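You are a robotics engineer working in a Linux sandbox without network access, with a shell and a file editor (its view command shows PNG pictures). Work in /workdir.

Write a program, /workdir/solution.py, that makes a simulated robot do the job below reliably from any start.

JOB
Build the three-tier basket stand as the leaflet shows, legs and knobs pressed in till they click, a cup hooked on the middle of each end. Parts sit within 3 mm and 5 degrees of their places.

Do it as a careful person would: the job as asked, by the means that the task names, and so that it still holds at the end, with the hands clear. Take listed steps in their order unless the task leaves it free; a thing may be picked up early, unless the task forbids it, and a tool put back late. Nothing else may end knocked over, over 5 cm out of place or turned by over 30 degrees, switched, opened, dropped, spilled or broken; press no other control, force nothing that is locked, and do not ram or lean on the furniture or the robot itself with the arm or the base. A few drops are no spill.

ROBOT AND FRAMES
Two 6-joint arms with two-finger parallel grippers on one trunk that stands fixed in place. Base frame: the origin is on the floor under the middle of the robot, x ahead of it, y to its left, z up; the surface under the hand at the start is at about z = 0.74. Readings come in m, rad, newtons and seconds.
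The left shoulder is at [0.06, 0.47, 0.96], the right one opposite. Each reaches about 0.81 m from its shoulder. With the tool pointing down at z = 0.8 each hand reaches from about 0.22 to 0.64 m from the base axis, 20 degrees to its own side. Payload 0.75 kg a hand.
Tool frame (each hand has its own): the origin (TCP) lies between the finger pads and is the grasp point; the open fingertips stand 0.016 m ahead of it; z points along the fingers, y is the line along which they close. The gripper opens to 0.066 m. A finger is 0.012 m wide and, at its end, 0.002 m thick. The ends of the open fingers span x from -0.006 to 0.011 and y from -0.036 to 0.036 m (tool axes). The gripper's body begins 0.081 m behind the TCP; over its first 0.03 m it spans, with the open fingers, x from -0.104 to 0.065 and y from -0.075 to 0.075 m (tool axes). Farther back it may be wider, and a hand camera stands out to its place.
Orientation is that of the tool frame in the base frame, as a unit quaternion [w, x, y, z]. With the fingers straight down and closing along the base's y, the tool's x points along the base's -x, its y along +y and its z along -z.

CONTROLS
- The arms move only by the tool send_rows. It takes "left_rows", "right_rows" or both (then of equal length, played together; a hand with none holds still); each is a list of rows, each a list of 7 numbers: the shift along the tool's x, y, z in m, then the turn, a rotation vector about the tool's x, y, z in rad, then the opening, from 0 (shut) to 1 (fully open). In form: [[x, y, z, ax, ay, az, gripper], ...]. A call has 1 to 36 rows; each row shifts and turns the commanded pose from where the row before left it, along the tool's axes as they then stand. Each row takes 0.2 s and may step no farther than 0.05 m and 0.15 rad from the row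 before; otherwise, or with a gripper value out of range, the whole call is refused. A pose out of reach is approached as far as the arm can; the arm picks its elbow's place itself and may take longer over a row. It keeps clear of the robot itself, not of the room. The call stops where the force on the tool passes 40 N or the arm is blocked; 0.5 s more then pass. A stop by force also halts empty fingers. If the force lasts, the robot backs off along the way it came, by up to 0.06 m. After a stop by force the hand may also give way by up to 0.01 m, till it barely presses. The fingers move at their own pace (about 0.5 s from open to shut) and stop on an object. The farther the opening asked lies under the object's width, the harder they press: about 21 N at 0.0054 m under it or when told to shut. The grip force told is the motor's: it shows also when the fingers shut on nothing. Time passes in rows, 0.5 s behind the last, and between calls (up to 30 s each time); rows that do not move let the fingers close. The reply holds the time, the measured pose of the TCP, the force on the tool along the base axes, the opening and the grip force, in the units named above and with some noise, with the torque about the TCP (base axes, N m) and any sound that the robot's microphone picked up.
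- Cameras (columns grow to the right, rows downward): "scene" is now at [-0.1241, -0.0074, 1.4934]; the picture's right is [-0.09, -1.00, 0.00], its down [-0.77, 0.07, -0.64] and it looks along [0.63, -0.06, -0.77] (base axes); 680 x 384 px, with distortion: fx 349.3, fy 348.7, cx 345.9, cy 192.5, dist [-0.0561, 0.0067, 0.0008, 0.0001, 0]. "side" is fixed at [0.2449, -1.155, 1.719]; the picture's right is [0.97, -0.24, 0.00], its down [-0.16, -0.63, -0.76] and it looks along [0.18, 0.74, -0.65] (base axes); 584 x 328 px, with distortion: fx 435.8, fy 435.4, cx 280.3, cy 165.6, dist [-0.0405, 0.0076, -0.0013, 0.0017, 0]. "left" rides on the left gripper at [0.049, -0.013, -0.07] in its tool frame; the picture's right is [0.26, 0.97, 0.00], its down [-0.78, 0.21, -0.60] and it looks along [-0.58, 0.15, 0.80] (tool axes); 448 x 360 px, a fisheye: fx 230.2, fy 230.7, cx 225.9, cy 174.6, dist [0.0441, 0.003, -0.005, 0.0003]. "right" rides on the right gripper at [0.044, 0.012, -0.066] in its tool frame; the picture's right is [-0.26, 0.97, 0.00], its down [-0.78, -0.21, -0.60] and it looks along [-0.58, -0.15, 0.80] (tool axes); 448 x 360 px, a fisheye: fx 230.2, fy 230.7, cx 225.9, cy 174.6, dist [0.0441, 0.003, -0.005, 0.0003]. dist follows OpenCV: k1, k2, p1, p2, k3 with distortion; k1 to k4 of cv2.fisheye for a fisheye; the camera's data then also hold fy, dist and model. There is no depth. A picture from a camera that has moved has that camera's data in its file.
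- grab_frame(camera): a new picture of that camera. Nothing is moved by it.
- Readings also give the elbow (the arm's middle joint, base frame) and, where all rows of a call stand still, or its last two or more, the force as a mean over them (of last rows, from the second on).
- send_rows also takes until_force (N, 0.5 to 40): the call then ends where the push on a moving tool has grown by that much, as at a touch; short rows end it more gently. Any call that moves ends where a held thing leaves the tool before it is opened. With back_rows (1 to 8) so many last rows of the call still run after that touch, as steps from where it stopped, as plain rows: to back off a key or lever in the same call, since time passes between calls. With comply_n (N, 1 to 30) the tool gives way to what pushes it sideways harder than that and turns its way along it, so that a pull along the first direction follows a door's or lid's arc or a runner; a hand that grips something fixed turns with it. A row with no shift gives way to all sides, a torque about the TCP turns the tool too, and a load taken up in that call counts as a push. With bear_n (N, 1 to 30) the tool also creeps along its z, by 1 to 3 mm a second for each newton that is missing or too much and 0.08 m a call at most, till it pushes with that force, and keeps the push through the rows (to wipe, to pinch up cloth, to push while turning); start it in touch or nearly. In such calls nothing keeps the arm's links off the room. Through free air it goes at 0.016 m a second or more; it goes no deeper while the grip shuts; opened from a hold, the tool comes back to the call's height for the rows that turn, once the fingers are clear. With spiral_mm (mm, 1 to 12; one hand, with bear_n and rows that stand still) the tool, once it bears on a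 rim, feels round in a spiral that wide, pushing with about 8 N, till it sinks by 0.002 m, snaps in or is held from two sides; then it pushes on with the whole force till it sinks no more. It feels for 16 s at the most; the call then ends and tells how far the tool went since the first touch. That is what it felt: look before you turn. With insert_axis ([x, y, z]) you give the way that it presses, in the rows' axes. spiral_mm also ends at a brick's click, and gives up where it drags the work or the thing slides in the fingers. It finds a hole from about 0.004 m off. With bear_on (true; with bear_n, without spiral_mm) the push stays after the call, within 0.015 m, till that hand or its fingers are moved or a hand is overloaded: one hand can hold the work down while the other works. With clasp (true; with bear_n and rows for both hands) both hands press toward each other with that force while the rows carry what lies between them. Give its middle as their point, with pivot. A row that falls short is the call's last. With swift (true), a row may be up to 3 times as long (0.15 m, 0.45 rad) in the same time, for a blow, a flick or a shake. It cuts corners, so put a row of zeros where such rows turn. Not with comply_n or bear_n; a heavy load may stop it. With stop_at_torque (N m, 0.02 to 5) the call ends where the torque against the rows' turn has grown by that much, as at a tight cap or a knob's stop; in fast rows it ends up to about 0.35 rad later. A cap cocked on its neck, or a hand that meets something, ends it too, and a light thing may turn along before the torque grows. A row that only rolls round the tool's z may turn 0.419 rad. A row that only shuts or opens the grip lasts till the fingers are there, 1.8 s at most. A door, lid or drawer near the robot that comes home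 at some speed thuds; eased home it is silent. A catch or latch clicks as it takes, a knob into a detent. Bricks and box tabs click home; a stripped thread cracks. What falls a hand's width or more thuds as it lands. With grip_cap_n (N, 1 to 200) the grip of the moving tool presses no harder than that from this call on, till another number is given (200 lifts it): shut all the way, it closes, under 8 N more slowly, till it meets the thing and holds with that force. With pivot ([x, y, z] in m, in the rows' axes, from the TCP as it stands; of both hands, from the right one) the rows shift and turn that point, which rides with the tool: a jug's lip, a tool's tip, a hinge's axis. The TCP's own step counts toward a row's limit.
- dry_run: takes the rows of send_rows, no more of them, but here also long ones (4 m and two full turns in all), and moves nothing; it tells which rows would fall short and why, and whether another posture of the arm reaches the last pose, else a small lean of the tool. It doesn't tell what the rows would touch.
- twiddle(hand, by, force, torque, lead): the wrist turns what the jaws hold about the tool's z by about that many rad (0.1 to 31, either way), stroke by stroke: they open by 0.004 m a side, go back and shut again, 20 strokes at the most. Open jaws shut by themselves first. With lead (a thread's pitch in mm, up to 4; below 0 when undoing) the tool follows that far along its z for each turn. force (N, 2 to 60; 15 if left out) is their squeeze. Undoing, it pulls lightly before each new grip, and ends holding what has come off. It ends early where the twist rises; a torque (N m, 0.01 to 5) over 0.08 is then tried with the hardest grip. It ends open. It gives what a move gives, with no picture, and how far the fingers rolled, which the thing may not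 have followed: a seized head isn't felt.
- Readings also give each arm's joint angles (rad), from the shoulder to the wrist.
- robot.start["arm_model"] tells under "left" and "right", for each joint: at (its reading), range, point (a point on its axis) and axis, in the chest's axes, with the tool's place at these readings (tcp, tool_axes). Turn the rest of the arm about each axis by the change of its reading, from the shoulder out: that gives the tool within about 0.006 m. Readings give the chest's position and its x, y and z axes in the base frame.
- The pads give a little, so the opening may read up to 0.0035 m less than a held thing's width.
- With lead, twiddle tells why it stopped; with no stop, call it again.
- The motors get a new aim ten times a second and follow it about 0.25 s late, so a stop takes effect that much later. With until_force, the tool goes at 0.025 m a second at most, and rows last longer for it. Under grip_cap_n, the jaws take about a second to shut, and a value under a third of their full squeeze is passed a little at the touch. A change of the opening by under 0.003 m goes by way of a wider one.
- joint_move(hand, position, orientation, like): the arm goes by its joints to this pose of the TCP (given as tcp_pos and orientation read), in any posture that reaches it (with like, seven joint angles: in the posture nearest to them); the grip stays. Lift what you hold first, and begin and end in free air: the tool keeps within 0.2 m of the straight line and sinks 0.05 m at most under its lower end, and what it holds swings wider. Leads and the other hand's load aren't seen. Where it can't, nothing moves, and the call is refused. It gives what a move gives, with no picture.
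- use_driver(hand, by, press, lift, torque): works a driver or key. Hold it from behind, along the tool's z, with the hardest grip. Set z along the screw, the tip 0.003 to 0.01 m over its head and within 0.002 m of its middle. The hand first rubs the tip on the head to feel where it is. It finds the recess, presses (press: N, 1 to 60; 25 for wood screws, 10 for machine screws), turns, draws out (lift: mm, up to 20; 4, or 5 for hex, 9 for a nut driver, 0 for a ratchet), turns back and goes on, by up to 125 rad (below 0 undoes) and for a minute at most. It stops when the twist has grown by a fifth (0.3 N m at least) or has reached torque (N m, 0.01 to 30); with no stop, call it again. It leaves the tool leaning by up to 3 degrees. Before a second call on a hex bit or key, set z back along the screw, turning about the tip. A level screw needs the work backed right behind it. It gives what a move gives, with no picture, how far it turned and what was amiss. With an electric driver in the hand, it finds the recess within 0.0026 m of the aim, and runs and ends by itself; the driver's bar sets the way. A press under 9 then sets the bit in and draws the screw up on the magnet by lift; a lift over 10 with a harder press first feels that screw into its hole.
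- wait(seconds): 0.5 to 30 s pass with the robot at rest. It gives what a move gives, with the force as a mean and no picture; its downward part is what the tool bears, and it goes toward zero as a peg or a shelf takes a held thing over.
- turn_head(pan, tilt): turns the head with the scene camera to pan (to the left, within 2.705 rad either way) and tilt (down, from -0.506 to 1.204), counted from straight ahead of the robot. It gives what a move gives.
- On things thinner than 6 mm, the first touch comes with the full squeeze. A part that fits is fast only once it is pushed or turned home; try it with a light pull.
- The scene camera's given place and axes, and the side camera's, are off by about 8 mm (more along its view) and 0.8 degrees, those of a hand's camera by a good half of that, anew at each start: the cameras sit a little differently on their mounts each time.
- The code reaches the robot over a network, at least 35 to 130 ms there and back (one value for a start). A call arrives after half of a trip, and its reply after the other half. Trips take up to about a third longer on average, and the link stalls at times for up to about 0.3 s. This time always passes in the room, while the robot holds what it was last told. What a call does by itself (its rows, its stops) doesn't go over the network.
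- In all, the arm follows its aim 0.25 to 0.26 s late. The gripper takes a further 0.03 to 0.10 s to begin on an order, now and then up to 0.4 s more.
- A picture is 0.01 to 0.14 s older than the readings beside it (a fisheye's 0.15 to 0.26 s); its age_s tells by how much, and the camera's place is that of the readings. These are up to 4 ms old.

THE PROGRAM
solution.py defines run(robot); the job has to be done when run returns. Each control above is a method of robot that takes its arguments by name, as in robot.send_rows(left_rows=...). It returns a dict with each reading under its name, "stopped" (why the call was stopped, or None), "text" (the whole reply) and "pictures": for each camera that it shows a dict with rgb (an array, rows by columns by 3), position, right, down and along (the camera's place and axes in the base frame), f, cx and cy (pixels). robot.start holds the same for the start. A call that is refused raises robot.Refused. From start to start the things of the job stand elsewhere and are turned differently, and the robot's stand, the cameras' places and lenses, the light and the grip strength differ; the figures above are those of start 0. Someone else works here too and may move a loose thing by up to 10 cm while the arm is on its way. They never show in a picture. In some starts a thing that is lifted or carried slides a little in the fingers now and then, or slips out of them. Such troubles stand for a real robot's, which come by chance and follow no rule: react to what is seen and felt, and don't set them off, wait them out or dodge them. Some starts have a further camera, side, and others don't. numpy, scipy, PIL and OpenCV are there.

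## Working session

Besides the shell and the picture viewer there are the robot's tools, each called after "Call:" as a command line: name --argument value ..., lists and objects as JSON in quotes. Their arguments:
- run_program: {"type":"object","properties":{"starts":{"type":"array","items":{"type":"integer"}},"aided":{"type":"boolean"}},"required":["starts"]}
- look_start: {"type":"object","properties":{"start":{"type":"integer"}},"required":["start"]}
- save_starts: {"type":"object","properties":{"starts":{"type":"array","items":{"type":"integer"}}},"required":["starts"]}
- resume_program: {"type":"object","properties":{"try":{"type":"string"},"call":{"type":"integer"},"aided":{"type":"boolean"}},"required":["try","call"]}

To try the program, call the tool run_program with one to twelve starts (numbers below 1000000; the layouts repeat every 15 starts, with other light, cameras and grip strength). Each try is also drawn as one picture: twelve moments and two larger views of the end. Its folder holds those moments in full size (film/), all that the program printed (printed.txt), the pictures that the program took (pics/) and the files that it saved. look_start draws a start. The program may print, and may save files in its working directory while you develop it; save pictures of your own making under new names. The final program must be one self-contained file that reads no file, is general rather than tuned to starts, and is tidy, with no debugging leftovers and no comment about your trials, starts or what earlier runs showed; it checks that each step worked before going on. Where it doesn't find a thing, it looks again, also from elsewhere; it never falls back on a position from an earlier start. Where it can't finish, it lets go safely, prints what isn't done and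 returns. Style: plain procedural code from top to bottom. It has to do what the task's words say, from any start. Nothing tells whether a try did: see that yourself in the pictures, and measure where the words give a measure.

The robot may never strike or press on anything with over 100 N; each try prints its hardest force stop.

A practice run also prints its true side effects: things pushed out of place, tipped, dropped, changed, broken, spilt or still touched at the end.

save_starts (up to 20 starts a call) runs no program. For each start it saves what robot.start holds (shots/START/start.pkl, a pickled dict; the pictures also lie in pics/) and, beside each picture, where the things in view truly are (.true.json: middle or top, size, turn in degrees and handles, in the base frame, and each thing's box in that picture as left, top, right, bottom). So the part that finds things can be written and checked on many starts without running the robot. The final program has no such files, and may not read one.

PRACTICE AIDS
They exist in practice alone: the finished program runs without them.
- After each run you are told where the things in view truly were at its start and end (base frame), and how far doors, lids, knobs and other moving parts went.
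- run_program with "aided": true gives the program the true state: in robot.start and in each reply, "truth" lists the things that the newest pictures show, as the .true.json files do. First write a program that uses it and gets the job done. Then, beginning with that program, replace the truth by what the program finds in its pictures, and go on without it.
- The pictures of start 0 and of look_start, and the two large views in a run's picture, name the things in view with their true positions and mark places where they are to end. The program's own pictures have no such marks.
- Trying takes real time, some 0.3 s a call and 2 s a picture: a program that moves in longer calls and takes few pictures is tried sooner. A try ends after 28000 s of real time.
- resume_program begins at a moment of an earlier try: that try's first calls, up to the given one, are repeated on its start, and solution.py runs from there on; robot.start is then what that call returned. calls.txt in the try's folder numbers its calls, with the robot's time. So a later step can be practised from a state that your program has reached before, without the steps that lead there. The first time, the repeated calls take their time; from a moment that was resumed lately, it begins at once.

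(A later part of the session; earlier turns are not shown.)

```bash
cd /workdir; cat src/c_vision.py src/d_calib.py
```

```text
# ---------------------------------------------------------------- pictures

def project(lens, P):
    x, y, z = np.moveaxis(np.asarray(P, float), -1, 0)
    k = lens["dist"]
    if lens["model"] == "fisheye":
        r = np.hypot(x, y) + 1e-12
        t = np.arctan2(r, z)
        t2 = t * t
        s = t * (1 + t2 * (k[0] + t2 * (k[1] + t2 * (k[2] + t2 * k[3])))) / r
        u, v = x * s, y * s
    else:
        a, b = x / z, y / z
        r2 = a * a + b * b
        s = 1 + r2 * (k[0] + r2 * (k[1] + r2 * k[4]))
        u = a * s + 2 * k[2] * a * b + k[3] * (r2 + 2 * a * a)
        v = b * s + k[2] * (r2 + 2 * b * b) + 2 * k[3] * a * b
    return np.stack([lens["f"] * u + lens["cx"], lens["fy"] * v + lens["cy"]], -1)


def rays(lens, uv):
    """Unit directions of pixels, in the camera's axes."""
    want = (np.asarray(uv, float) - [lens["cx"], lens["cy"]]) / [lens["f"], lens["fy"]]
    flat = want.copy()
    for _ in range(12):
        r = np.linalg.norm(flat, axis=-1, keepdims=True) + 1e-12
        if lens["model"] == "fisheye":
            D = np.concatenate([flat / r * np.sin(r), np.cos(r)], -1)
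        else:
            D = np.concatenate([flat, np.ones_like(r)], -1)
        flat += want - (project(lens, D) - [lens["cx"], lens["cy"]]) / [lens["f"], lens["fy"]]
    return unit(D)


def pixels(image, uv):
    """The image's values at fractional pixels."""
    flat = np.asarray(uv, np.float32).reshape(-1, 2)
    grid = np.pad(flat, ((0, -len(flat) % 256), (0, 0))).reshape(-1, 256, 2)
    out = cv2.remap(image, grid, None, cv2.INTER_LINEAR, borderMode=cv2.BORDER_REPLICATE)
    return out.reshape((-1,) + image.shape[2:])[:len(flat)].reshape(np.shape(uv)[:-1] + image.shape[2:])


def in_picture(picture, P, margin=6):
    uv = project(picture, P)
    height, width = picture["rgb"].shape[:2]
    return (P[..., 2] > 0.01) & np.all((uv > margin) & (uv < [width - margin, height - margin]), -1)


def paint(picture, colour):
    """How strongly each pixel has a part's colour."""
    r, g, b = np.moveaxis(picture["rgb"].astype(np.float32), 2, 0)
    return np.maximum(0, {"pink": np.minimum(r - g, 2.6 * (b - g) + 12), "yellow": np.minimum(r, g) - 1.55 * b,
                          "green": g - np.maximum(r, b), "blue": b - np.maximum(r, g)}[colour])


def grab(camera):
    return listen(robot.grab_frame(camera=camera))["pictures"][camera]


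def snap(arm):
    """A picture of the hand's camera, with the joint readings that belong to it."""
    picture = dict(grab(arm.name))
    picture.update(hand=arm.name, q=ik(arm, camera_frame(picture) @ inv(arm.stated_mount)), opening=arm.opening)
    return picture


def eye(picture):
    """Where a picture was truly taken from."""
    if "eye" in picture:
        return picture["eye"]
    if "hand" not in picture:
        return camera_frame(picture)
    arm = arms[picture["hand"]]
    return true_pose(arm, picture["q"]) @ arm.mount


def edge_normals(lens, M, P, D):
    """Pixels of edge points P that run along D, and the normals of the edges there."""
    uv = project(lens, app(M, P))
    along = unit(project(lens, app(M, P + D * 1e-4)) - uv)
    return uv, np.stack([-along[..., 1], along[..., 0]], -1)


def parabola_top(a, b, c):
    return np.clip(0.5 * (a - c) / (a - 2 * b + c - 1e-9), -1, 1)


def steepest(image, uv, n, reach):
    """How far along n the image rises most, and by how much."""
    s = np.arange(-reach - 1.5, reach + 1.6, 0.5)
    A = pixels(image, uv[:, None] + s[:, None] * n[:, None])
    rise = (A[:, 4:] - A[:, :-4] + A[:, 3:-1] - A[:, 1:-3]) / 3
    m, i = np.arange(len(uv)), rise[:, 1:-1].argmax(1) + 1
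    return s[2:-2][i] + 0.5 * parabola_top(rise[m, i - 1], rise[m, i], rise[m, i + 1]), rise[m, i]


# ---------------------------------------------------------------- seeing baskets

RIM = 0.035
HALF = np.array([0.1005, 0.0705])
TUBES = np.array([[a * 0.091, b * 0.061, RIM] for a in (-1, 1) for b in (-1, 1)])
GRID, GRID_PITCH, GRID_HEIGHT = np.array([13, 10]), np.array([0.012263, 0.013026]), 0.0044
WALL = np.array([0.0986, 0.0686])
SLOT_ROWS = [(s * WALL[0] * EX + 0.0177 * EZ + np.outer(np.arange(8) - 3.5, 0.01102 * EY), EY) for s in (-1, 1)] + \
            [(s * WALL[1] * EY + 0.0177 * EZ + np.outer(np.arange(13) - 6, 0.01137 * EX), EX) for s in (-1, 1)]
PATCH_STEP = 0.0006


def patch_grid(w, h):
    return np.meshgrid(np.arange(-w, w + 1) * PATCH_STEP, np.arange(-h, h + 1) * PATCH_STEP)


def stencil(w, h, distance):
    image = np.clip(distance(*patch_grid(w, h)) / PATCH_STEP + 0.5, 0, 1)
    return cv2.GaussianBlur(image.astype(np.float32), (0, 0), 1.1)


HOLE_STENCIL = stencil(10, 10, lambda x, y: np.maximum(abs(x), abs(y)) - 0.0031)
SLOT_STENCIL = stencil(9, 22, lambda x, y: np.maximum(abs(x) - 0.0027, abs(y) - 0.009))
TUBE_STENCIL = stencil(15, 15, lambda x, y: np.hypot(x, y) - 0.006)
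TUBE_MASK = (np.hypot(*patch_grid(15, 15)) < 0.0085).astype(np.float32)


def floor_holes(extra=0):
    cells = np.mgrid[-extra:GRID[0] + extra, -extra:GRID[1] + extra].reshape(2, -1).T
    return cells, np.c_[(cells - (GRID - 1) / 2) * GRID_PITCH, np.full(len(cells), GRID_HEIGHT)]


def match(picture, image, M, centres, e1, e2, template, reach, mask=None, slant=0.3):
    """Seeks a flat mark near each centre; gives the numbers of those found and their pixels."""
    view = unit(inv(M)[:3, 3] - centres)
    tried = np.flatnonzero(in_picture(picture, app(M, centres)) & (abs(view @ np.cross(e1, e2)) > slant))
    if not len(tried):
        return tried, np.zeros((0, 2))
    x, y = patch_grid(template.shape[1] // 2 + reach, template.shape[0] // 2 + reach)
    spread = (x[..., None] * e1 + y[..., None] * e2) @ M[:3, :3].T
    patches = pixels(image, project(picture, app(M, centres[tried])[:, None, None] + spread))
    score = cv2.matchTemplate(patches.reshape(-1, x.shape[1]), template, cv2.TM_CCOEFF_NORMED, mask=mask)
    k = 2 * reach + 1
    score = np.pad(np.nan_to_num(score, posinf=0, neginf=0), ((0, template.shape[0] - 1), (0, 0)))
    score = score.reshape(len(tried), -1, k)[:, :k]
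    m = np.arange(len(tried))
    j, i = np.unravel_index(score.reshape(len(tried), -1).argmax(1), (k, k))
    good = (np.minimum(i, j) > 0) & (np.maximum(i, j) < k - 1) & (score[m, j, i] > 0.72) & (patches.std((1, 2)) > 2.5)
    m, i, j = m[good], i[good], j[good]
    a = i - reach + parabola_top(score[m, j, i - 1], score[m, j, i], score[m, j, i + 1])
    b = j - reach + parabola_top(score[m, j - 1, i], score[m, j, i], score[m, j + 1, i])
    found = centres[tried[m]] + PATCH_STEP * (a[:, None] * e1 + b[:, None] * e2)
    return tried[m], project(picture, app(M, found))


def basket_marks(picture, image, M, reach):
    """Floor holes (kind 0), tube mouths (1) and wall slots (2): places, pixels and kinds."""
    sets = [(floor_holes()[1], EX, EY, HOLE_STENCIL, reach, None, 0.3), (TUBES, EX, EY, TUBE_STENCIL, reach + 1, TUBE_MASK, 0.3)]
    sets += [(centres, along, EZ, SLOT_STENCIL, reach, None, 0.5) for centres, along in SLOT_ROWS]
    found = [match(picture, image, M, *s) for s in sets]
    return (np.vstack([s[0][i] for s, (i, _) in zip(sets, found)]), np.vstack([uv for _, uv in found]),
            np.concatenate([np.full(len(i), min(n, 2)) for n, (i, _) in enumerate(found)]))


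def pose_from_marks(picture, M, P, uv, sigma, soft=2.5, loose=(0.03,) * 3 + (0.1,) * 3):
    x, cov, r = fit(lambda x: ((project(picture, app(M @ shift(x), P)) - uv) / sigma).ravel(), np.zeros(6), loose, soft=soft)
    return M @ shift(x), cov, np.hypot(*r.reshape(-1, 2).T) < 3


def lock_on(picture, image, M):
    """From a rough pose: grows a match of the floor's grid, then finds where the grid begins."""
    cells, holes = floor_holes(4)
    seeds = []
    for phase in itertools.product((0, 0.5), repeat=2):
        trial = M @ frame(p=[*(phase * GRID_PITCH), 0])
        found = holes[match(picture, image, trial, holes, EX, EY, HOLE_STENCIL, 7)[0]]
        if len(found) >= 8:
            company = (np.linalg.norm(found[:, None] - found, axis=2) < 0.02).sum(1)
            merit = company - 10 * np.linalg.norm(found - found.mean(0), axis=1)
            seeds.append((merit.max(), trial, found[merit.argmax()]))
    if not seeds:
        return None
    _, M, seed = max(seeds, key=lambda s: s[0])
    for radius in (0.02, 0.035, 0.06, 0.2):
        near = np.flatnonzero(np.linalg.norm(holes - seed, axis=1) < radius)
        i, uv = match(picture, image, M, holes[near], EX, EY, HOLE_STENCIL, 7 if radius < 0.05 else 5)
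        if len(i) < 4:
            return None
        M, _, good = pose_from_marks(picture, M, holes[near[i]], uv, 0.35, soft=7)
    got = cells[near[i[good]]]
    shifts = np.mgrid[-4:5, -4:5].reshape(2, -1).T
    votes = np.array([np.all((got >= d) & (got < d + GRID), 1).sum() for d in shifts])
    trials = []
    for d, vote in zip(shifts, votes):
        if vote >= votes.max() - 2:
            trial = M @ frame(p=[*(d * GRID_PITCH), 0])
            kind = basket_marks(picture, image, trial, 3)[2]
            trials.append((vote + 6 * (kind == 1).sum() + 0.5 * (kind == 2).sum() - 0.01 * d @ d, trial))
    return max(trials, key=lambda t: t[0])[1]


def see_basket(picture, colour, guess, search=True):
    """A basket's pose in the camera's frame, from a guess of its pose in the room; or None."""
    image = paint(picture, colour)
    M = inv(eye(picture)) @ guess
    if search:
        M = lock_on(picture, image, M)
    if M is None:
        return None
    for reach in (5, 3):
        P, uv, kind = basket_marks(picture, image, M, reach)
        if len(P) < 10:
            return None
        M, cov, good = pose_from_marks(picture, M, P, uv, np.array([0.35, 0.3, 0.8])[kind, None])
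    count = [int((good & (kind == k)).sum()) for k in range(3)]
    return SimpleNamespace(picture=picture, colour=colour, pose=M, cov=cov, count=count)
# ---------------------------------------------------------------- calibration

FINGER_OUTLINE = np.array([[0.01405, 0.04446, -0.012], [0.00883, 0.03342, 0.01368],
                           [-0.00108, 0.033, 0.01273], [-0.01778, 0.03749, -0.035]])
TABLE_HEIGHT, MAT_THICKNESS = 0.74, 0.009


def finger_edges():
    points, directions = [], []
    for s in (-1, 1):
        corners = FINGER_OUTLINE * [1, s, 1]
        for a, b, n in zip(corners, corners[1:], (8, 4, 14)):
            points.append(np.linspace(a, b, n + 2)[1:-1])
            directions.append(np.tile(s * unit(b - a), (n, 1)))
    return np.vstack(points), np.vstack(directions)


def find_mount(arm, pictures):
    """Finds where the camera sits on the hand, from the outline of the open fingers."""
    image = np.mean([p["rgb"].mean(2) for p in pictures], 0).astype(np.float32)
    P, D = finger_edges()
    stated = arm.stated_mount
    n = edge_normals(arm.lens, inv(stated), P, D)[1]
    steps = np.mgrid[-28:29:1.5, -20:21:1.5, -28:29:1.5].reshape(3, -1).T / 1000
    uv = project(arm.lens, app(inv(stated), P[::2] - steps[:, None]))
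    dark = np.clip(1.6 - cv2.GaussianBlur(image, (0, 0), 1) / (0.45 * np.percentile(image, 70)), 0, 1)
    step = steps[(pixels(dark, uv - 3 * n[::2]) - pixels(dark, uv + 3 * n[::2])).sum(1).argmax()]
    x = np.r_[step, 0, 0, 0]

    def mount(x):
        return frame(stated[:3, :3] @ rot(x[3:]), stated[:3, 3] + x[:3])

    for reach in (7, 4, 2, 2):
        uv, n = edge_normals(arm.lens, inv(mount(x)), P, D)
        edge = uv + n * steepest(image, uv, n, reach)[0][:, None]
        x, cov, r = fit(lambda x: ((project(arm.lens, app(inv(mount(x)), P)) - edge) * n).sum(1) / (0.2 * reach),
                        x, [0.015] * 3 + [0.005] * 3)
    arm.mount = arm.finger_mount = mount(x)
    return np.median(np.abs(r)) < 1.5


def calibrate(sightings):
    """Fits the joints' misreadings, the cameras' mounts and the baskets' places to all sightings."""
    names = sorted({s.colour for s in sightings})
    first = {name: level(baskets[name].pose) for name in names}
    seen = []
    for s in sightings:
        arm, q = arms[s.picture["hand"]], s.picture["q"]
        noise = 2 * s.cov + np.diag([0.0004] * 3 + [0.0025] * 3) ** 2
        seen.append((arm, q, weight(arm, q), s, np.linalg.cholesky(np.linalg.inv(noise)).T))

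    def unpack(x):
        for k, arm in enumerate(arms.values()):
            y = x[18 * k:18 * k + 18]
            arm.offset, arm.flex, arm.mount = y[:6], y[6:12], arm.finger_mount @ shift(y[12:])
        for k, name in enumerate(names):
            dx, dy, turn = x[37 + 3 * k:40 + 3 * k]
            baskets[name].pose = frame(first[name][:3, :3] @ rot_z(turn),
                                       [*(first[name][:2, 3] + [dx, dy]), TABLE_HEIGHT + MAT_THICKNESS + x[36]])

    def residuals(x):
        unpack(x)
        return np.concatenate([scale @ gap(inv(fk(arm, q + arm.offset + arm.flex * load) @ arm.mount @ s.pose)
                                           @ baskets[s.colour].pose) for arm, q, load, s, scale in seen])

    loose = ([0.03, 0.015, 0.015, 0.05, 0.03, 0.05] + [1e-6, 0.0005, 0.0005, 0.005, 0.005, 1e-6]
             + [0.0004, 0.0004, 0.0008] + [0.004] * 3) * 2 + [0.004] + [0.05, 0.05, 0.3] * len(names)
    x = fit(residuals, np.zeros(len(loose)), loose, rounds=3, soft=60)[0]
    x, _, r = fit(residuals, x, loose, rounds=4)
    unpack(x)
    return np.linalg.norm(r.reshape(-1, 6), axis=1)
```

```bash
cd /workdir; cat src/e_plan.py src/f_small.py
```

```text
# ---------------------------------------------------------------- the parts and the room

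LEG_LENGTH, PEG_LENGTH, TIER = 0.086, 0.012, 0.095
CUP_HALF, CUP_HEIGHT, HOOK_REACH = np.array([0.0175, 0.025]), 0.045, 0.0255
BOUNDS = {"leg": ([-0.01, -0.01, 0], [0.01, 0.01, LEG_LENGTH]), "knob": ([-0.01, -0.01, 0], [0.01, 0.01, 0.03]),
          "cup": ([-CUP_HALF[0], -CUP_HALF[1], 0], [HOOK_REACH, CUP_HALF[1], CUP_HEIGHT]),
          "basket": ([*-HALF, 0], [*HALF, RIM]), "holder": ([-0.012, -0.012, 0], [0.012, 0.012, 0.013])}

parts = []
baskets = {}
scenery = []

MAP_STEP = 0.003
MAP = np.stack(np.meshgrid(np.arange(0.16, 0.86, MAP_STEP), np.arange(-0.74, 0.74, MAP_STEP), indexing="ij"), -1)
bench = SimpleNamespace(top=TABLE_HEIGHT + MAT_THICKNESS, table=None, mat=np.ones(MAP.shape[:2], bool))


def map_cell(P):
    cell = np.clip(np.round((P[..., :2] - MAP[0, 0]) / MAP_STEP).astype(int), 0, np.subtract(MAP.shape[:2], 1))
    return cell[..., 0], cell[..., 1]


def ground(P):
    """The height of the mat or the table under places."""
    return bench.top - MAT_THICKNESS * ~bench.mat[map_cell(P)]


def floor_under(P):
    """The height of what lies open from above at places: the table, the mat or a basket's floor."""
    height = ground(P)
    for M in (b.pose for b in baskets.values() if b.pose is not None):
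        inside = (np.abs((P[..., :2] - M[:2, 3]) @ M[:2, :2]) < WALL).all(-1)
        height = np.where(inside, np.maximum(height, M[2, 3] + GRID_HEIGHT), height)
    return height


def lattice(low, high, step):
    axes = [np.linspace(a, b, 1 + int(np.ceil((b - a) / step))) for a, b in zip(low, high)]
    return np.stack(np.meshgrid(*axes), -1).reshape(-1, 3)


def balls(centres, radius):
    return np.c_[centres, np.full(len(centres), radius)]


def open_box(half, height, step):
    P = lattice([*-half, 0.002], [*half, height - 0.002], step)
    return balls(P[(P[:, 2] < 0.003) | np.any(np.abs(P[:, :2]) > half - 1e-4, axis=1)], 0.002)


BALLS = {"leg": balls(lattice([0, 0, 0.008], [0, 0, 0.078], 0.008), 0.009),
         "knob": balls(lattice([0, 0, 0.008], [0, 0, 0.021], 0.008), 0.01),
         "cup": np.vstack([open_box(CUP_HALF - 0.002, CUP_HEIGHT, 0.01),
                           balls(lattice([0.023, -0.01, 0.03], [0.023, 0.01, 0.042], 0.007), 0.003)]),
         "basket": np.vstack([open_box(WALL, RIM, 0.011), balls(TUBES - 0.007 * EZ, 0.008)]),
         "holder": balls(lattice([-0.005, -0.005, 0.008], [0.005, 0.005, 0.008], 0.01), 0.0055)}


def new_part(kind, pose, colour=None):
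    part = SimpleNamespace(kind=kind, pose=pose, colour=colour, name=(colour + " " if colour else "") + kind, fitted=False)
    parts.append(part)
    return part


def placed(shape, pose):
    return np.c_[app(pose, shape[:, :3]), shape[:, 3]]


def obstacles(*without):
    """Balls that cover what stands in the room."""
    left_out = list(without) + [arm.held for arm in arms.values()]
    return np.vstack([np.zeros((0, 4))] + scenery + [placed(BALLS[p.kind], p.pose) for p in parts
                                if p.pose is not None and not any(p is x for x in left_out)])


def box(low, high):
    """The six planes of a box; a point's height over the highest is its distance."""
    return np.c_[np.vstack([np.eye(3), -np.eye(3)]), np.r_[np.negative(high), low]]


def box_corners(low, high):
    return np.array(list(itertools.product(*zip(low, high))), float)


def finger(opening, s):
    planes = np.array([[1, 0, 0.2, -0.0122], [-1, 0, 0.35, -0.0067], [0, s, 0.42, -0.0082 - opening / 2],
                       [0, -s, 0, opening / 2], [0, 0, 1, -0.015], [0, 0, -1, -0.081]])
    return planes / np.linalg.norm(planes[:, :3], axis=1, keepdims=True)


HAND_BOXES = [([-0.104, -0.075, -0.125], [0.065, 0.075, -0.081]), ([0.03, -0.025, -0.081], [0.06, 0.025, -0.06]),
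              ([-0.045, -0.045, -0.24], [0.045, 0.045, -0.125])]
HAND_PLANES = [box(*b) for b in HAND_BOXES]
HAND_CORNERS = np.vstack([box_corners(*b) for b in HAND_BOXES])
BODY_MARGIN = 0.004


def clearance(M, opening, room, load=None):
    """How far the hand at a true pose stays from the room; load is a held part and its pose in the tool."""
    P = app(inv(M), room[:, :3])
    near = (np.abs(P + [0, 0, 0.06]) < (0.21 if load is None or load[0].kind != "basket" else 0.33)).all(1)
    P, radius = np.c_[P[near], np.ones(near.sum())], room[near, 3]
    shapes = [finger(opening, 1), finger(opening, -1)] + [p + [0, 0, 0, -BODY_MARGIN] for p in HAND_PLANES]
    corners = [HAND_CORNERS, box_corners([-0.002, -opening / 2, 0.015], [0.01, opening / 2, 0.015])]
    if load is not None:
        shapes.append(box(*BOUNDS[load[0].kind]) @ inv(load[1]))
        corners.append(app(load[1], box_corners(*BOUNDS[load[0].kind])))
    corners = app(M, np.vstack(corners))
    return ((np.array(shapes) @ P.T).max(1) - radius).min(initial=(corners[:, 2] - ground(corners)).min())


def arm_balls(arm, M):
    """Balls that cover an arm whose tool has the true pose M."""
    points = chain(arm, ik(arm, M))[1]
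    return np.vstack([balls(np.linspace(points[2], points[3], 7), 0.05), balls(np.linspace(points[3], M[:3, 3], 6), 0.05),
                      balls(app(M, HAND_CORNERS[:8] * [0.7, 0.7, 1]), 0.04)])


def surroundings(arm):
    """Balls that cover the room and the other arm with its load."""
    partner, M = other(arm), true_pose(other(arm))
    load = [] if partner.held is None else [placed(BALLS[partner.held.kind], M @ partner.in_hand)]
    return np.vstack([obstacles(), arm_balls(partner, M)] + load)


def load_of(arm):
    return None if arm.held is None else (arm.held, arm.in_hand)


# ---------------------------------------------------------------- planning

PAD, FINGERTIP, NAIL = np.array([0.003, 0, 0]), np.array([0.004, 0, 0.0095]), np.array([0.004, 0, 0.011])


def hold(point, azimuth, tilt, width, opening, cost, at=PAD):
    """A grasp: the tool's pose in the part's frame, the width held, and the opening with which to come and go."""
    R = pointing(azimuth, tilt)
    return SimpleNamespace(pose=frame(R, point - R @ at), at=at, width=width, opening=opening, cost=cost)


ACROSS, ALONG = (-np.pi / 2, np.pi / 2), (0, np.pi)
GRASPS = {
    "leg": [hold(0.052 * EZ, 0, t, 0.016, 0.034, abs(t - 0.5)) for t in np.arange(0.2, 1.11, 0.1)]
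    + [hold(0.052 * EZ, 0, t, 0.016, 0.03, 1.5, NAIL) for t in np.arange(0.8, 1.61, 0.1)],
    "knob": [hold(0.0197 * EZ, 0, t, 0.02, 0.038, 0.5 * abs(t - 0.4), FINGERTIP) for t in np.r_[0:1.61:0.1, 2.2, 2.4]],
    "basket": [hold([x, s * WALL[1], 0.027], a, t, 0.0027, 0.026, 6 * abs(x) + 0.3 * t)
               for x in (-0.05, -0.025, 0, 0.025, 0.05) for s in (-1, 1) for a in ALONG for t in (0, 0.2, 0.4, 0.6)]
    + [hold([s * WALL[0], y, 0.027], a, t, 0.0027, 0.026, 0.3 + 6 * abs(y) + 0.3 * t)
       for y in (-0.02, 0, 0.02) for s in (-1, 1) for a in ACROSS for t in (0, 0.2, 0.4, 0.6)],
    "cup": [hold([0, 0, 0.033], a, t, 0.05, 0.066, 0.3 * t) for a in ALONG for t in (0, 0.2, 0.4, 0.6, 0.8)]
    + [hold([0.004, 0, 0.036], a, t, 0.043, 0.06, 0.3 + 0.3 * t, FINGERTIP) for a in ACROSS for t in (0, 0.2, 0.4, 0.6, 0.8)]
    + [hold([0, 0, 0.025], a, t, width, 0.066, 2, FINGERTIP) for azimuths, width in ((ALONG, 0.05), (ACROSS, 0.036))
       for a in azimuths for t in (1.0, 1.3, 1.6, 2.0, 2.4)],
}
SPINS = {"leg": 36, "knob": 36, "basket": 2, "cup": 1}


def strain(arm, M):
    """How awkward a true pose is for an arm; infinite if it is out of reach."""
    q = ik(arm, M)
    room = np.minimum(q - LOWEST, HIGHEST - q)
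    if room.min() < 0:
        return np.inf
    return 0.25 * q[3] ** 2 + 0.03 * q[5] ** 2 + np.exp(-room / 0.12).sum()


def backed(M, distance):
    return moved(M, -distance * M[:3, 2])


def best_stance(arm, part, grasp, pose, room):
    """The cost and the part's pose, of all that look alike, at which a grasp is easiest."""
    count = SPINS[part.kind]
    alike = [pose @ frame(rot_z(2 * np.pi * k / count)) for k in range(count)]
    best = (np.inf, None)
    for cost, k in sorted((strain(arm, P @ grasp.pose), k) for k, P in enumerate(alike)):
        if cost >= best[0]:
            break
        M = alike[k] @ grasp.pose
        ways = [M, backed(M, 0.025), backed(M, 0.05), moved(M, 0.025 * EZ)]
        free = min(clearance(W, grasp.opening, room) for W in ways)
        if free > 0.001:
            cost = max(strain(arm, W) for W in ways) + 3 * np.exp(-free / 0.003)
            best = min(best, (cost, alike[k]), key=lambda b: b[0])
    return best


def holds(part):
    """Each hand with each grasp of a part."""
    return [SimpleNamespace(arm=arm, grasp=grasp, cost=grasp.cost, stance=None) for arm in arms.values() for grasp in GRASPS[part.kind]]


def present_hold(arm):
    return SimpleNamespace(arm=arm, grasp=SimpleNamespace(pose=inv(arm.in_hand), opening=arm.grasp.opening), cost=0, stance=None)


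def serving(choices, part, pose, room):
    """Those of some holds that serve at a pose of the part too, the easiest first. Each keeps its first stance."""
    found = []
    for c in choices:
        cost, stance = best_stance(c.arm, part, c.grasp, pose, room)
        if stance is not None:
            found.append(SimpleNamespace(arm=c.arm, grasp=c.grasp, cost=c.cost + cost, stance=stance if c.stance is None else c.stance))
    return sorted(found, key=lambda c: c.cost)


def free_way(arm, path, room, ends, margin):
    """Whether a way keeps the margin from the room; less will do near ends that have less."""
    for a, b in zip(path, path[1:]):
        for q in np.linspace(a, b, 2 + int(np.abs(b - a).max() / 0.035))[1:]:
            M = true_pose(arm, q)
            wanted = min(least + 0.25 * np.linalg.norm(M[:3, 3] - place) for place, least in ends)
            if clearance(M, arm.opening, room, load_of(arm)) < min(wanted, margin):
                return False
    return True


def plan_way(arm, goal):
    """Joint angles that lead through free air to the goal's, or None."""
    room, ends, detours = surroundings(arm), [], []
    for q in (arm.q, goal):
        M = true_pose(arm, q)
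        ends.append((M[:3, 3], clearance(M, arm.opening, room, load_of(arm)) - 0.004))
        inward = unit((arm.shoulder - M[:3, 3]) * [1, 1, 0])
        stops = [moved(M, up * EZ + back * inward) for up in (0, 0.04, 0.09, 0.15, 0.23, 0.3) for back in (0, 0.05, 0.12, 0.2)]
        stops += [backed(M, 0.06), moved(backed(M, 0.06), 0.1 * EZ), frame(pointing(heading(-inward), 0.7), M[:3, 3] + 0.2 * EZ)]
        detours.append([q] + [readings(arm, stop) for stop in stops[1:] if reachable(arm, stop)])
    for margin in (0.022, 0.012, 0.005) if ends[1][1] > -0.004 else ():
        outs = [q for q in detours[0] if free_way(arm, [arm.q, q], room, ends, margin)]
        ins = [q for q in detours[1] if free_way(arm, [q, goal], room, ends, margin)]
        paths = [[arm.q, a, b, goal] for a in outs for b in ins]
        for path in sorted(paths, key=lambda p: np.linalg.norm(np.diff(p, axis=0) * [1, 1, 1, 0.3, 0.5, 0.2], axis=1).sum()):
            if free_way(arm, path[1:3], room, ends, margin):
                return [b for a, b in zip(path, path[1:]) if np.any(a != b)]
    return None


def reach(arm, M):
    """Moves the tool round whatever is in the way to a true pose. False if there is no way."""
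    goal = readings(arm, M)
    path = plan_way(arm, goal) if reachable(arm, M) else None
    if path is not None:
        follow(arm, path or [goal])
    return path is not None


def travel(arm, M):
    if not reach(arm, M):
        raise Setback("the %s hand finds no free way" % arm.name)


def park(arm):
    rest = frame(pointing(arm.side * 0.3, 0), [0.33, -arm.side * 0.45, 1.05])
    if apart(true_pose(arm), rest) > 0.03:
        travel(arm, rest)


def seat(basket, corner):
    """The pose of a leg or knob in a basket's tube."""
    return basket.pose @ frame(p=TUBES[corner] - PEG_LENGTH * EZ)


def empty_corners(basket):
    return [c for c in range(4) if all(apart(p.pose, seat(basket, c)) > 0.005 for p in parts if p.fitted)]


def hanger(basket, end):
    """The pose of a cup that hangs on the middle of a basket's end."""
    return basket.pose @ frame(rot_z(np.pi * (end > 0)), [end * (HALF[0] + CUP_HALF[0] + 0.0005), 0, RIM - 0.0428])
# ---------------------------------------------------------------- seeing small parts

def lathe(*profile):
    a = np.arange(24) * np.pi / 12
    return np.vstack([np.c_[r * np.cos(a), r * np.sin(a), np.full(24, z)] for r, z in profile])


def rounded_box(half, radius, *heights):
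    return np.array([[x * (half[0] - radius + radius * np.cos(a)), y * (half[1] - radius + radius * np.sin(a)), z]
                     for x in (-1, 1) for y in (-1, 1) for a in np.linspace(0, np.pi / 2, 4) for z in heights])


def solid(*clouds, hollow=None):
    """A shape made of convex pieces: their planes, and points on its edges with direction, length and both faces' normals."""
    planes, samples = [], []
    for cloud in clouds + (() if hollow is None else (hollow,)):
        hull = ConvexHull(cloud)
        if cloud is not hollow:
            planes.append(np.unique(hull.equations.round(6), axis=0))
        for f, g in ((f, g) for f, near in enumerate(hull.neighbors) for g in near if f < g):
            a, b = cloud[np.intersect1d(hull.simplices[f], hull.simplices[g])]
            normals = hull.equations[[f, g], :3]
            if cloud is hollow:
                if min(a[2], b[2]) < cloud[:, 2].max() - 1e-6:
                    continue
                normals = [EZ, -EZ] if normals[0] @ normals[1] < 0.9999 else [EZ, EZ]
            if normals[0] @ normals[1] < 0.9999:
                count = int(np.ceil(np.linalg.norm(b - a) / 0.003))
                samples += [[a + (b - a) * (k + 0.5) / count, (b - a) / count, *normals] for k in range(count)]
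    return SimpleNamespace(planes=planes, samples=np.array(samples))


SHAPES = {
    "leg": solid(lathe((0.003, 0), (0.0055, 0.0025), (0.0055, 0.012)), lathe((0.01, 0.012), (0.01, 0.014)),
                 lathe((0.008, 0.014), (0.008, 0.072)), lathe((0.0055, 0.072), (0.0055, 0.0835), (0.003, 0.086))),
    "knob": solid(lathe((0.0033, 0), (0.0056, 0.0025), (0.0056, 0.012)),
                  lathe((0.0097, 0.012), (0.0098, 0.024), (0.0076, 0.0285), (0.0045, 0.03))),
    "holder": solid(lathe((0.012, 0), (0.012, 0.013)), hollow=lathe((0.006, 0), (0.006, 0.013))),
    "cup": solid(rounded_box(CUP_HALF, 0.005, 0, 0.0428), box_corners([0.0155, -0.014, 0.0428], [HOOK_REACH, 0.014, CUP_HEIGHT]),
                 box_corners([0.0235, -0.014, 0.03], [HOOK_REACH, 0.014, 0.0428]), hollow=rounded_box(CUP_HALF - 0.002, 0.003, 0, 0.0428)),
    "basket": solid(box_corners([*-HALF, 0], [*HALF, GRID_HEIGHT]),
                    *[box_corners([*(s * corner * HALF), 0], [*(s * HALF - 0.003 * s * (corner > 0)), RIM])
                      for s in (-1, 1) for corner in (np.array([1, -1]), np.array([-1, 1]))]),
}


def behind(planes, origin, P, slack=0.0003):
    """Whether a convex piece lies between the origin and each point."""
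    start = (planes[:, :3] @ origin + planes[:, 3] + slack)[:, None]
    rise = planes[:, :3] @ (P - origin).T
    t = -start / np.where(np.abs(rise) < 1e-12, 1e-12, rise)
    return np.where(rise < 0, t, 0).max(0, initial=0) < np.where(rise >= 0, t, 1).min(0, initial=1)


def in_sight(picture, P, things):
    """Whether points are in a picture, and hidden neither by the fingers nor by the things."""
    E = eye(picture)
    seen = in_picture(picture, app(inv(E), P))
    screens = [(thing.pose, SHAPES[thing.kind].planes) for thing in things if thing.pose is not None]
    if "hand" in picture:
        screens.append((E @ inv(arms[picture["hand"]].mount), [finger(picture["opening"], s) for s in (-1, 1)]))
    for M, pieces in screens:
        for planes in pieces:
            seen[seen] = ~behind(planes, app(inv(M), E[:3, 3]), app(inv(M), P[seen]))
    return seen


def outline(picture, kind, pose, things):
    """The visible points of a part's edges in its own frame, their steps along the edge, and which lie on its contour."""
    P, D, N1, N2 = np.moveaxis(SHAPES[kind].samples, 1, 0)
    camera = app(inv(pose), eye(picture)[:3, 3])
    a, b = ((camera - P) * N1).sum(1) > 0, ((camera - P) * N2).sum(1) > 0
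    seen = (a != b) | (a & b & ((N1 * N2).sum(1) < 0.5))
    for planes in SHAPES[kind].planes:
        seen[seen] = ~behind(planes, camera, P[seen] + 0.0004 * unit(N1 + N2)[seen], slack=0)
    between = [t for t in things if t.pose is not None and np.linalg.norm(t.pose[:3, 3] - pose[:3, 3]) < 0.25]
    seen[seen] = in_sight(picture, app(pose, P[seen]), between)
    return P[seen], D[seen], (a != b)[seen]


def edge_fields(picture):
    """Adds to a picture its colour gradient's tensor, and the same as a direction with a strength up to one."""
    if "tensor" not in picture:
        image = cv2.GaussianBlur(np.log(picture["rgb"] + np.float32(25)), (0, 0), 0.8)
        tint = image - image.mean(2, keepdims=True)
        gx, gy = (cv2.Sobel(image + tint, cv2.CV_32F, *d, scale=0.125) for d in ((1, 0), (0, 1)))
        xx, yy, xy = (gx * gx).sum(2), (gy * gy).sum(2), (gx * gy).sum(2)
        picture["tensor"] = np.dstack([xx - yy, 2 * xy])
        picture["grain"] = picture["tensor"] / (xx + yy + 0.03 ** 2)[..., None]
    return picture


def doubled(n):
    return np.stack([n[..., 0] ** 2 - n[..., 1] ** 2, 2 * n[..., 0] * n[..., 1]], -1)


def agreement(pictures, kind, poses, things):
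    """How well the pictures' edges follow a part's at each of several poses near the first: about 0 for nothing, 1 at best."""
    total, length = np.zeros(len(poses)), 0.02
    for picture in pictures:
        P, D, contour = outline(picture, kind, poses[0], things)
        if len(P):
            M = inv(eye(picture)) @ np.array(poses)
            n = edge_normals(picture, M[0], P, D)[1]
            weights = np.linalg.norm(np.cross(D, unit(inv(M[0])[:3, 3] - P)), axis=1) * np.where(contour, 1, 0.5)
            uv = project(picture, P @ M[:, :3, :3].transpose(0, 2, 1) + M[:, None, :3, 3])
            total += (pixels(edge_fields(picture)["grain"], uv) * doubled(n)).sum(2) @ weights
            length += weights.sum()
    return total / length


def nearest_edges(picture, uv, n, reach):
    """How far along n an edge lies from each pixel, and how clear it is."""
    s = np.arange(-reach - 0.5, reach + 0.6, 0.5)
    A = (pixels(edge_fields(picture)["tensor"], uv[:, None] + s[:, None] * n[:, None]) * doubled(n)[:, None]).sum(2)
    A = np.sqrt(np.maximum(A, 0))
    clear = A[:, 1:-1] / (A[:, 1:-1] + 0.03) * ((A[:, 1:-1] > A[:, :-2]) & (A[:, 1:-1] >= A[:, 2:]))
    m, i = np.arange(len(uv)), (clear / (1 + 0.5 * (s[1:-1] / reach) ** 2)).argmax(1) + 1
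    return s[i] + 0.5 * parabola_top(A[m, i - 1], A[m, i], A[m, i + 1]), clear[m, i - 1]


def refine(pictures, kind, pose, things, loose, axes=None, reaches=(3, 2, 2)):
    """Draws a part's pose to the pictures' edges; loose tells how freely it may shift and turn along the axes."""
    axes = frame(p=app(pose, np.mean(BOUNDS[kind], 0))) if axes is None else axes
    x, base = np.zeros(6), inv(axes) @ pose
    for reach in reaches:
        matches = []
        for picture in pictures:
            P, D, contour = outline(picture, kind, axes @ shift(x) @ base, things)
            if len(P):
                M = inv(eye(picture)) @ axes
                uv, n = edge_normals(picture, M @ shift(x) @ base, P, D)
                off, clear = nearest_edges(picture, uv, n, reach)
                scale = clear * np.sqrt(np.linalg.norm(D, axis=1) / 0.003) * np.where(contour, 1, 0.7) / (0.35 * reach)
                matches.append((picture, M, app(base, P), uv + n * off[:, None], n * scale[:, None]))
        if matches:
            x = fit(lambda x: np.concatenate([((project(picture, app(M @ shift(x), P)) - edge) * n).sum(1)
                                              for picture, M, P, edge, n in matches]), x, loose, rounds=2, soft=1.2)[0]
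    return axes @ shift(x) @ base
```

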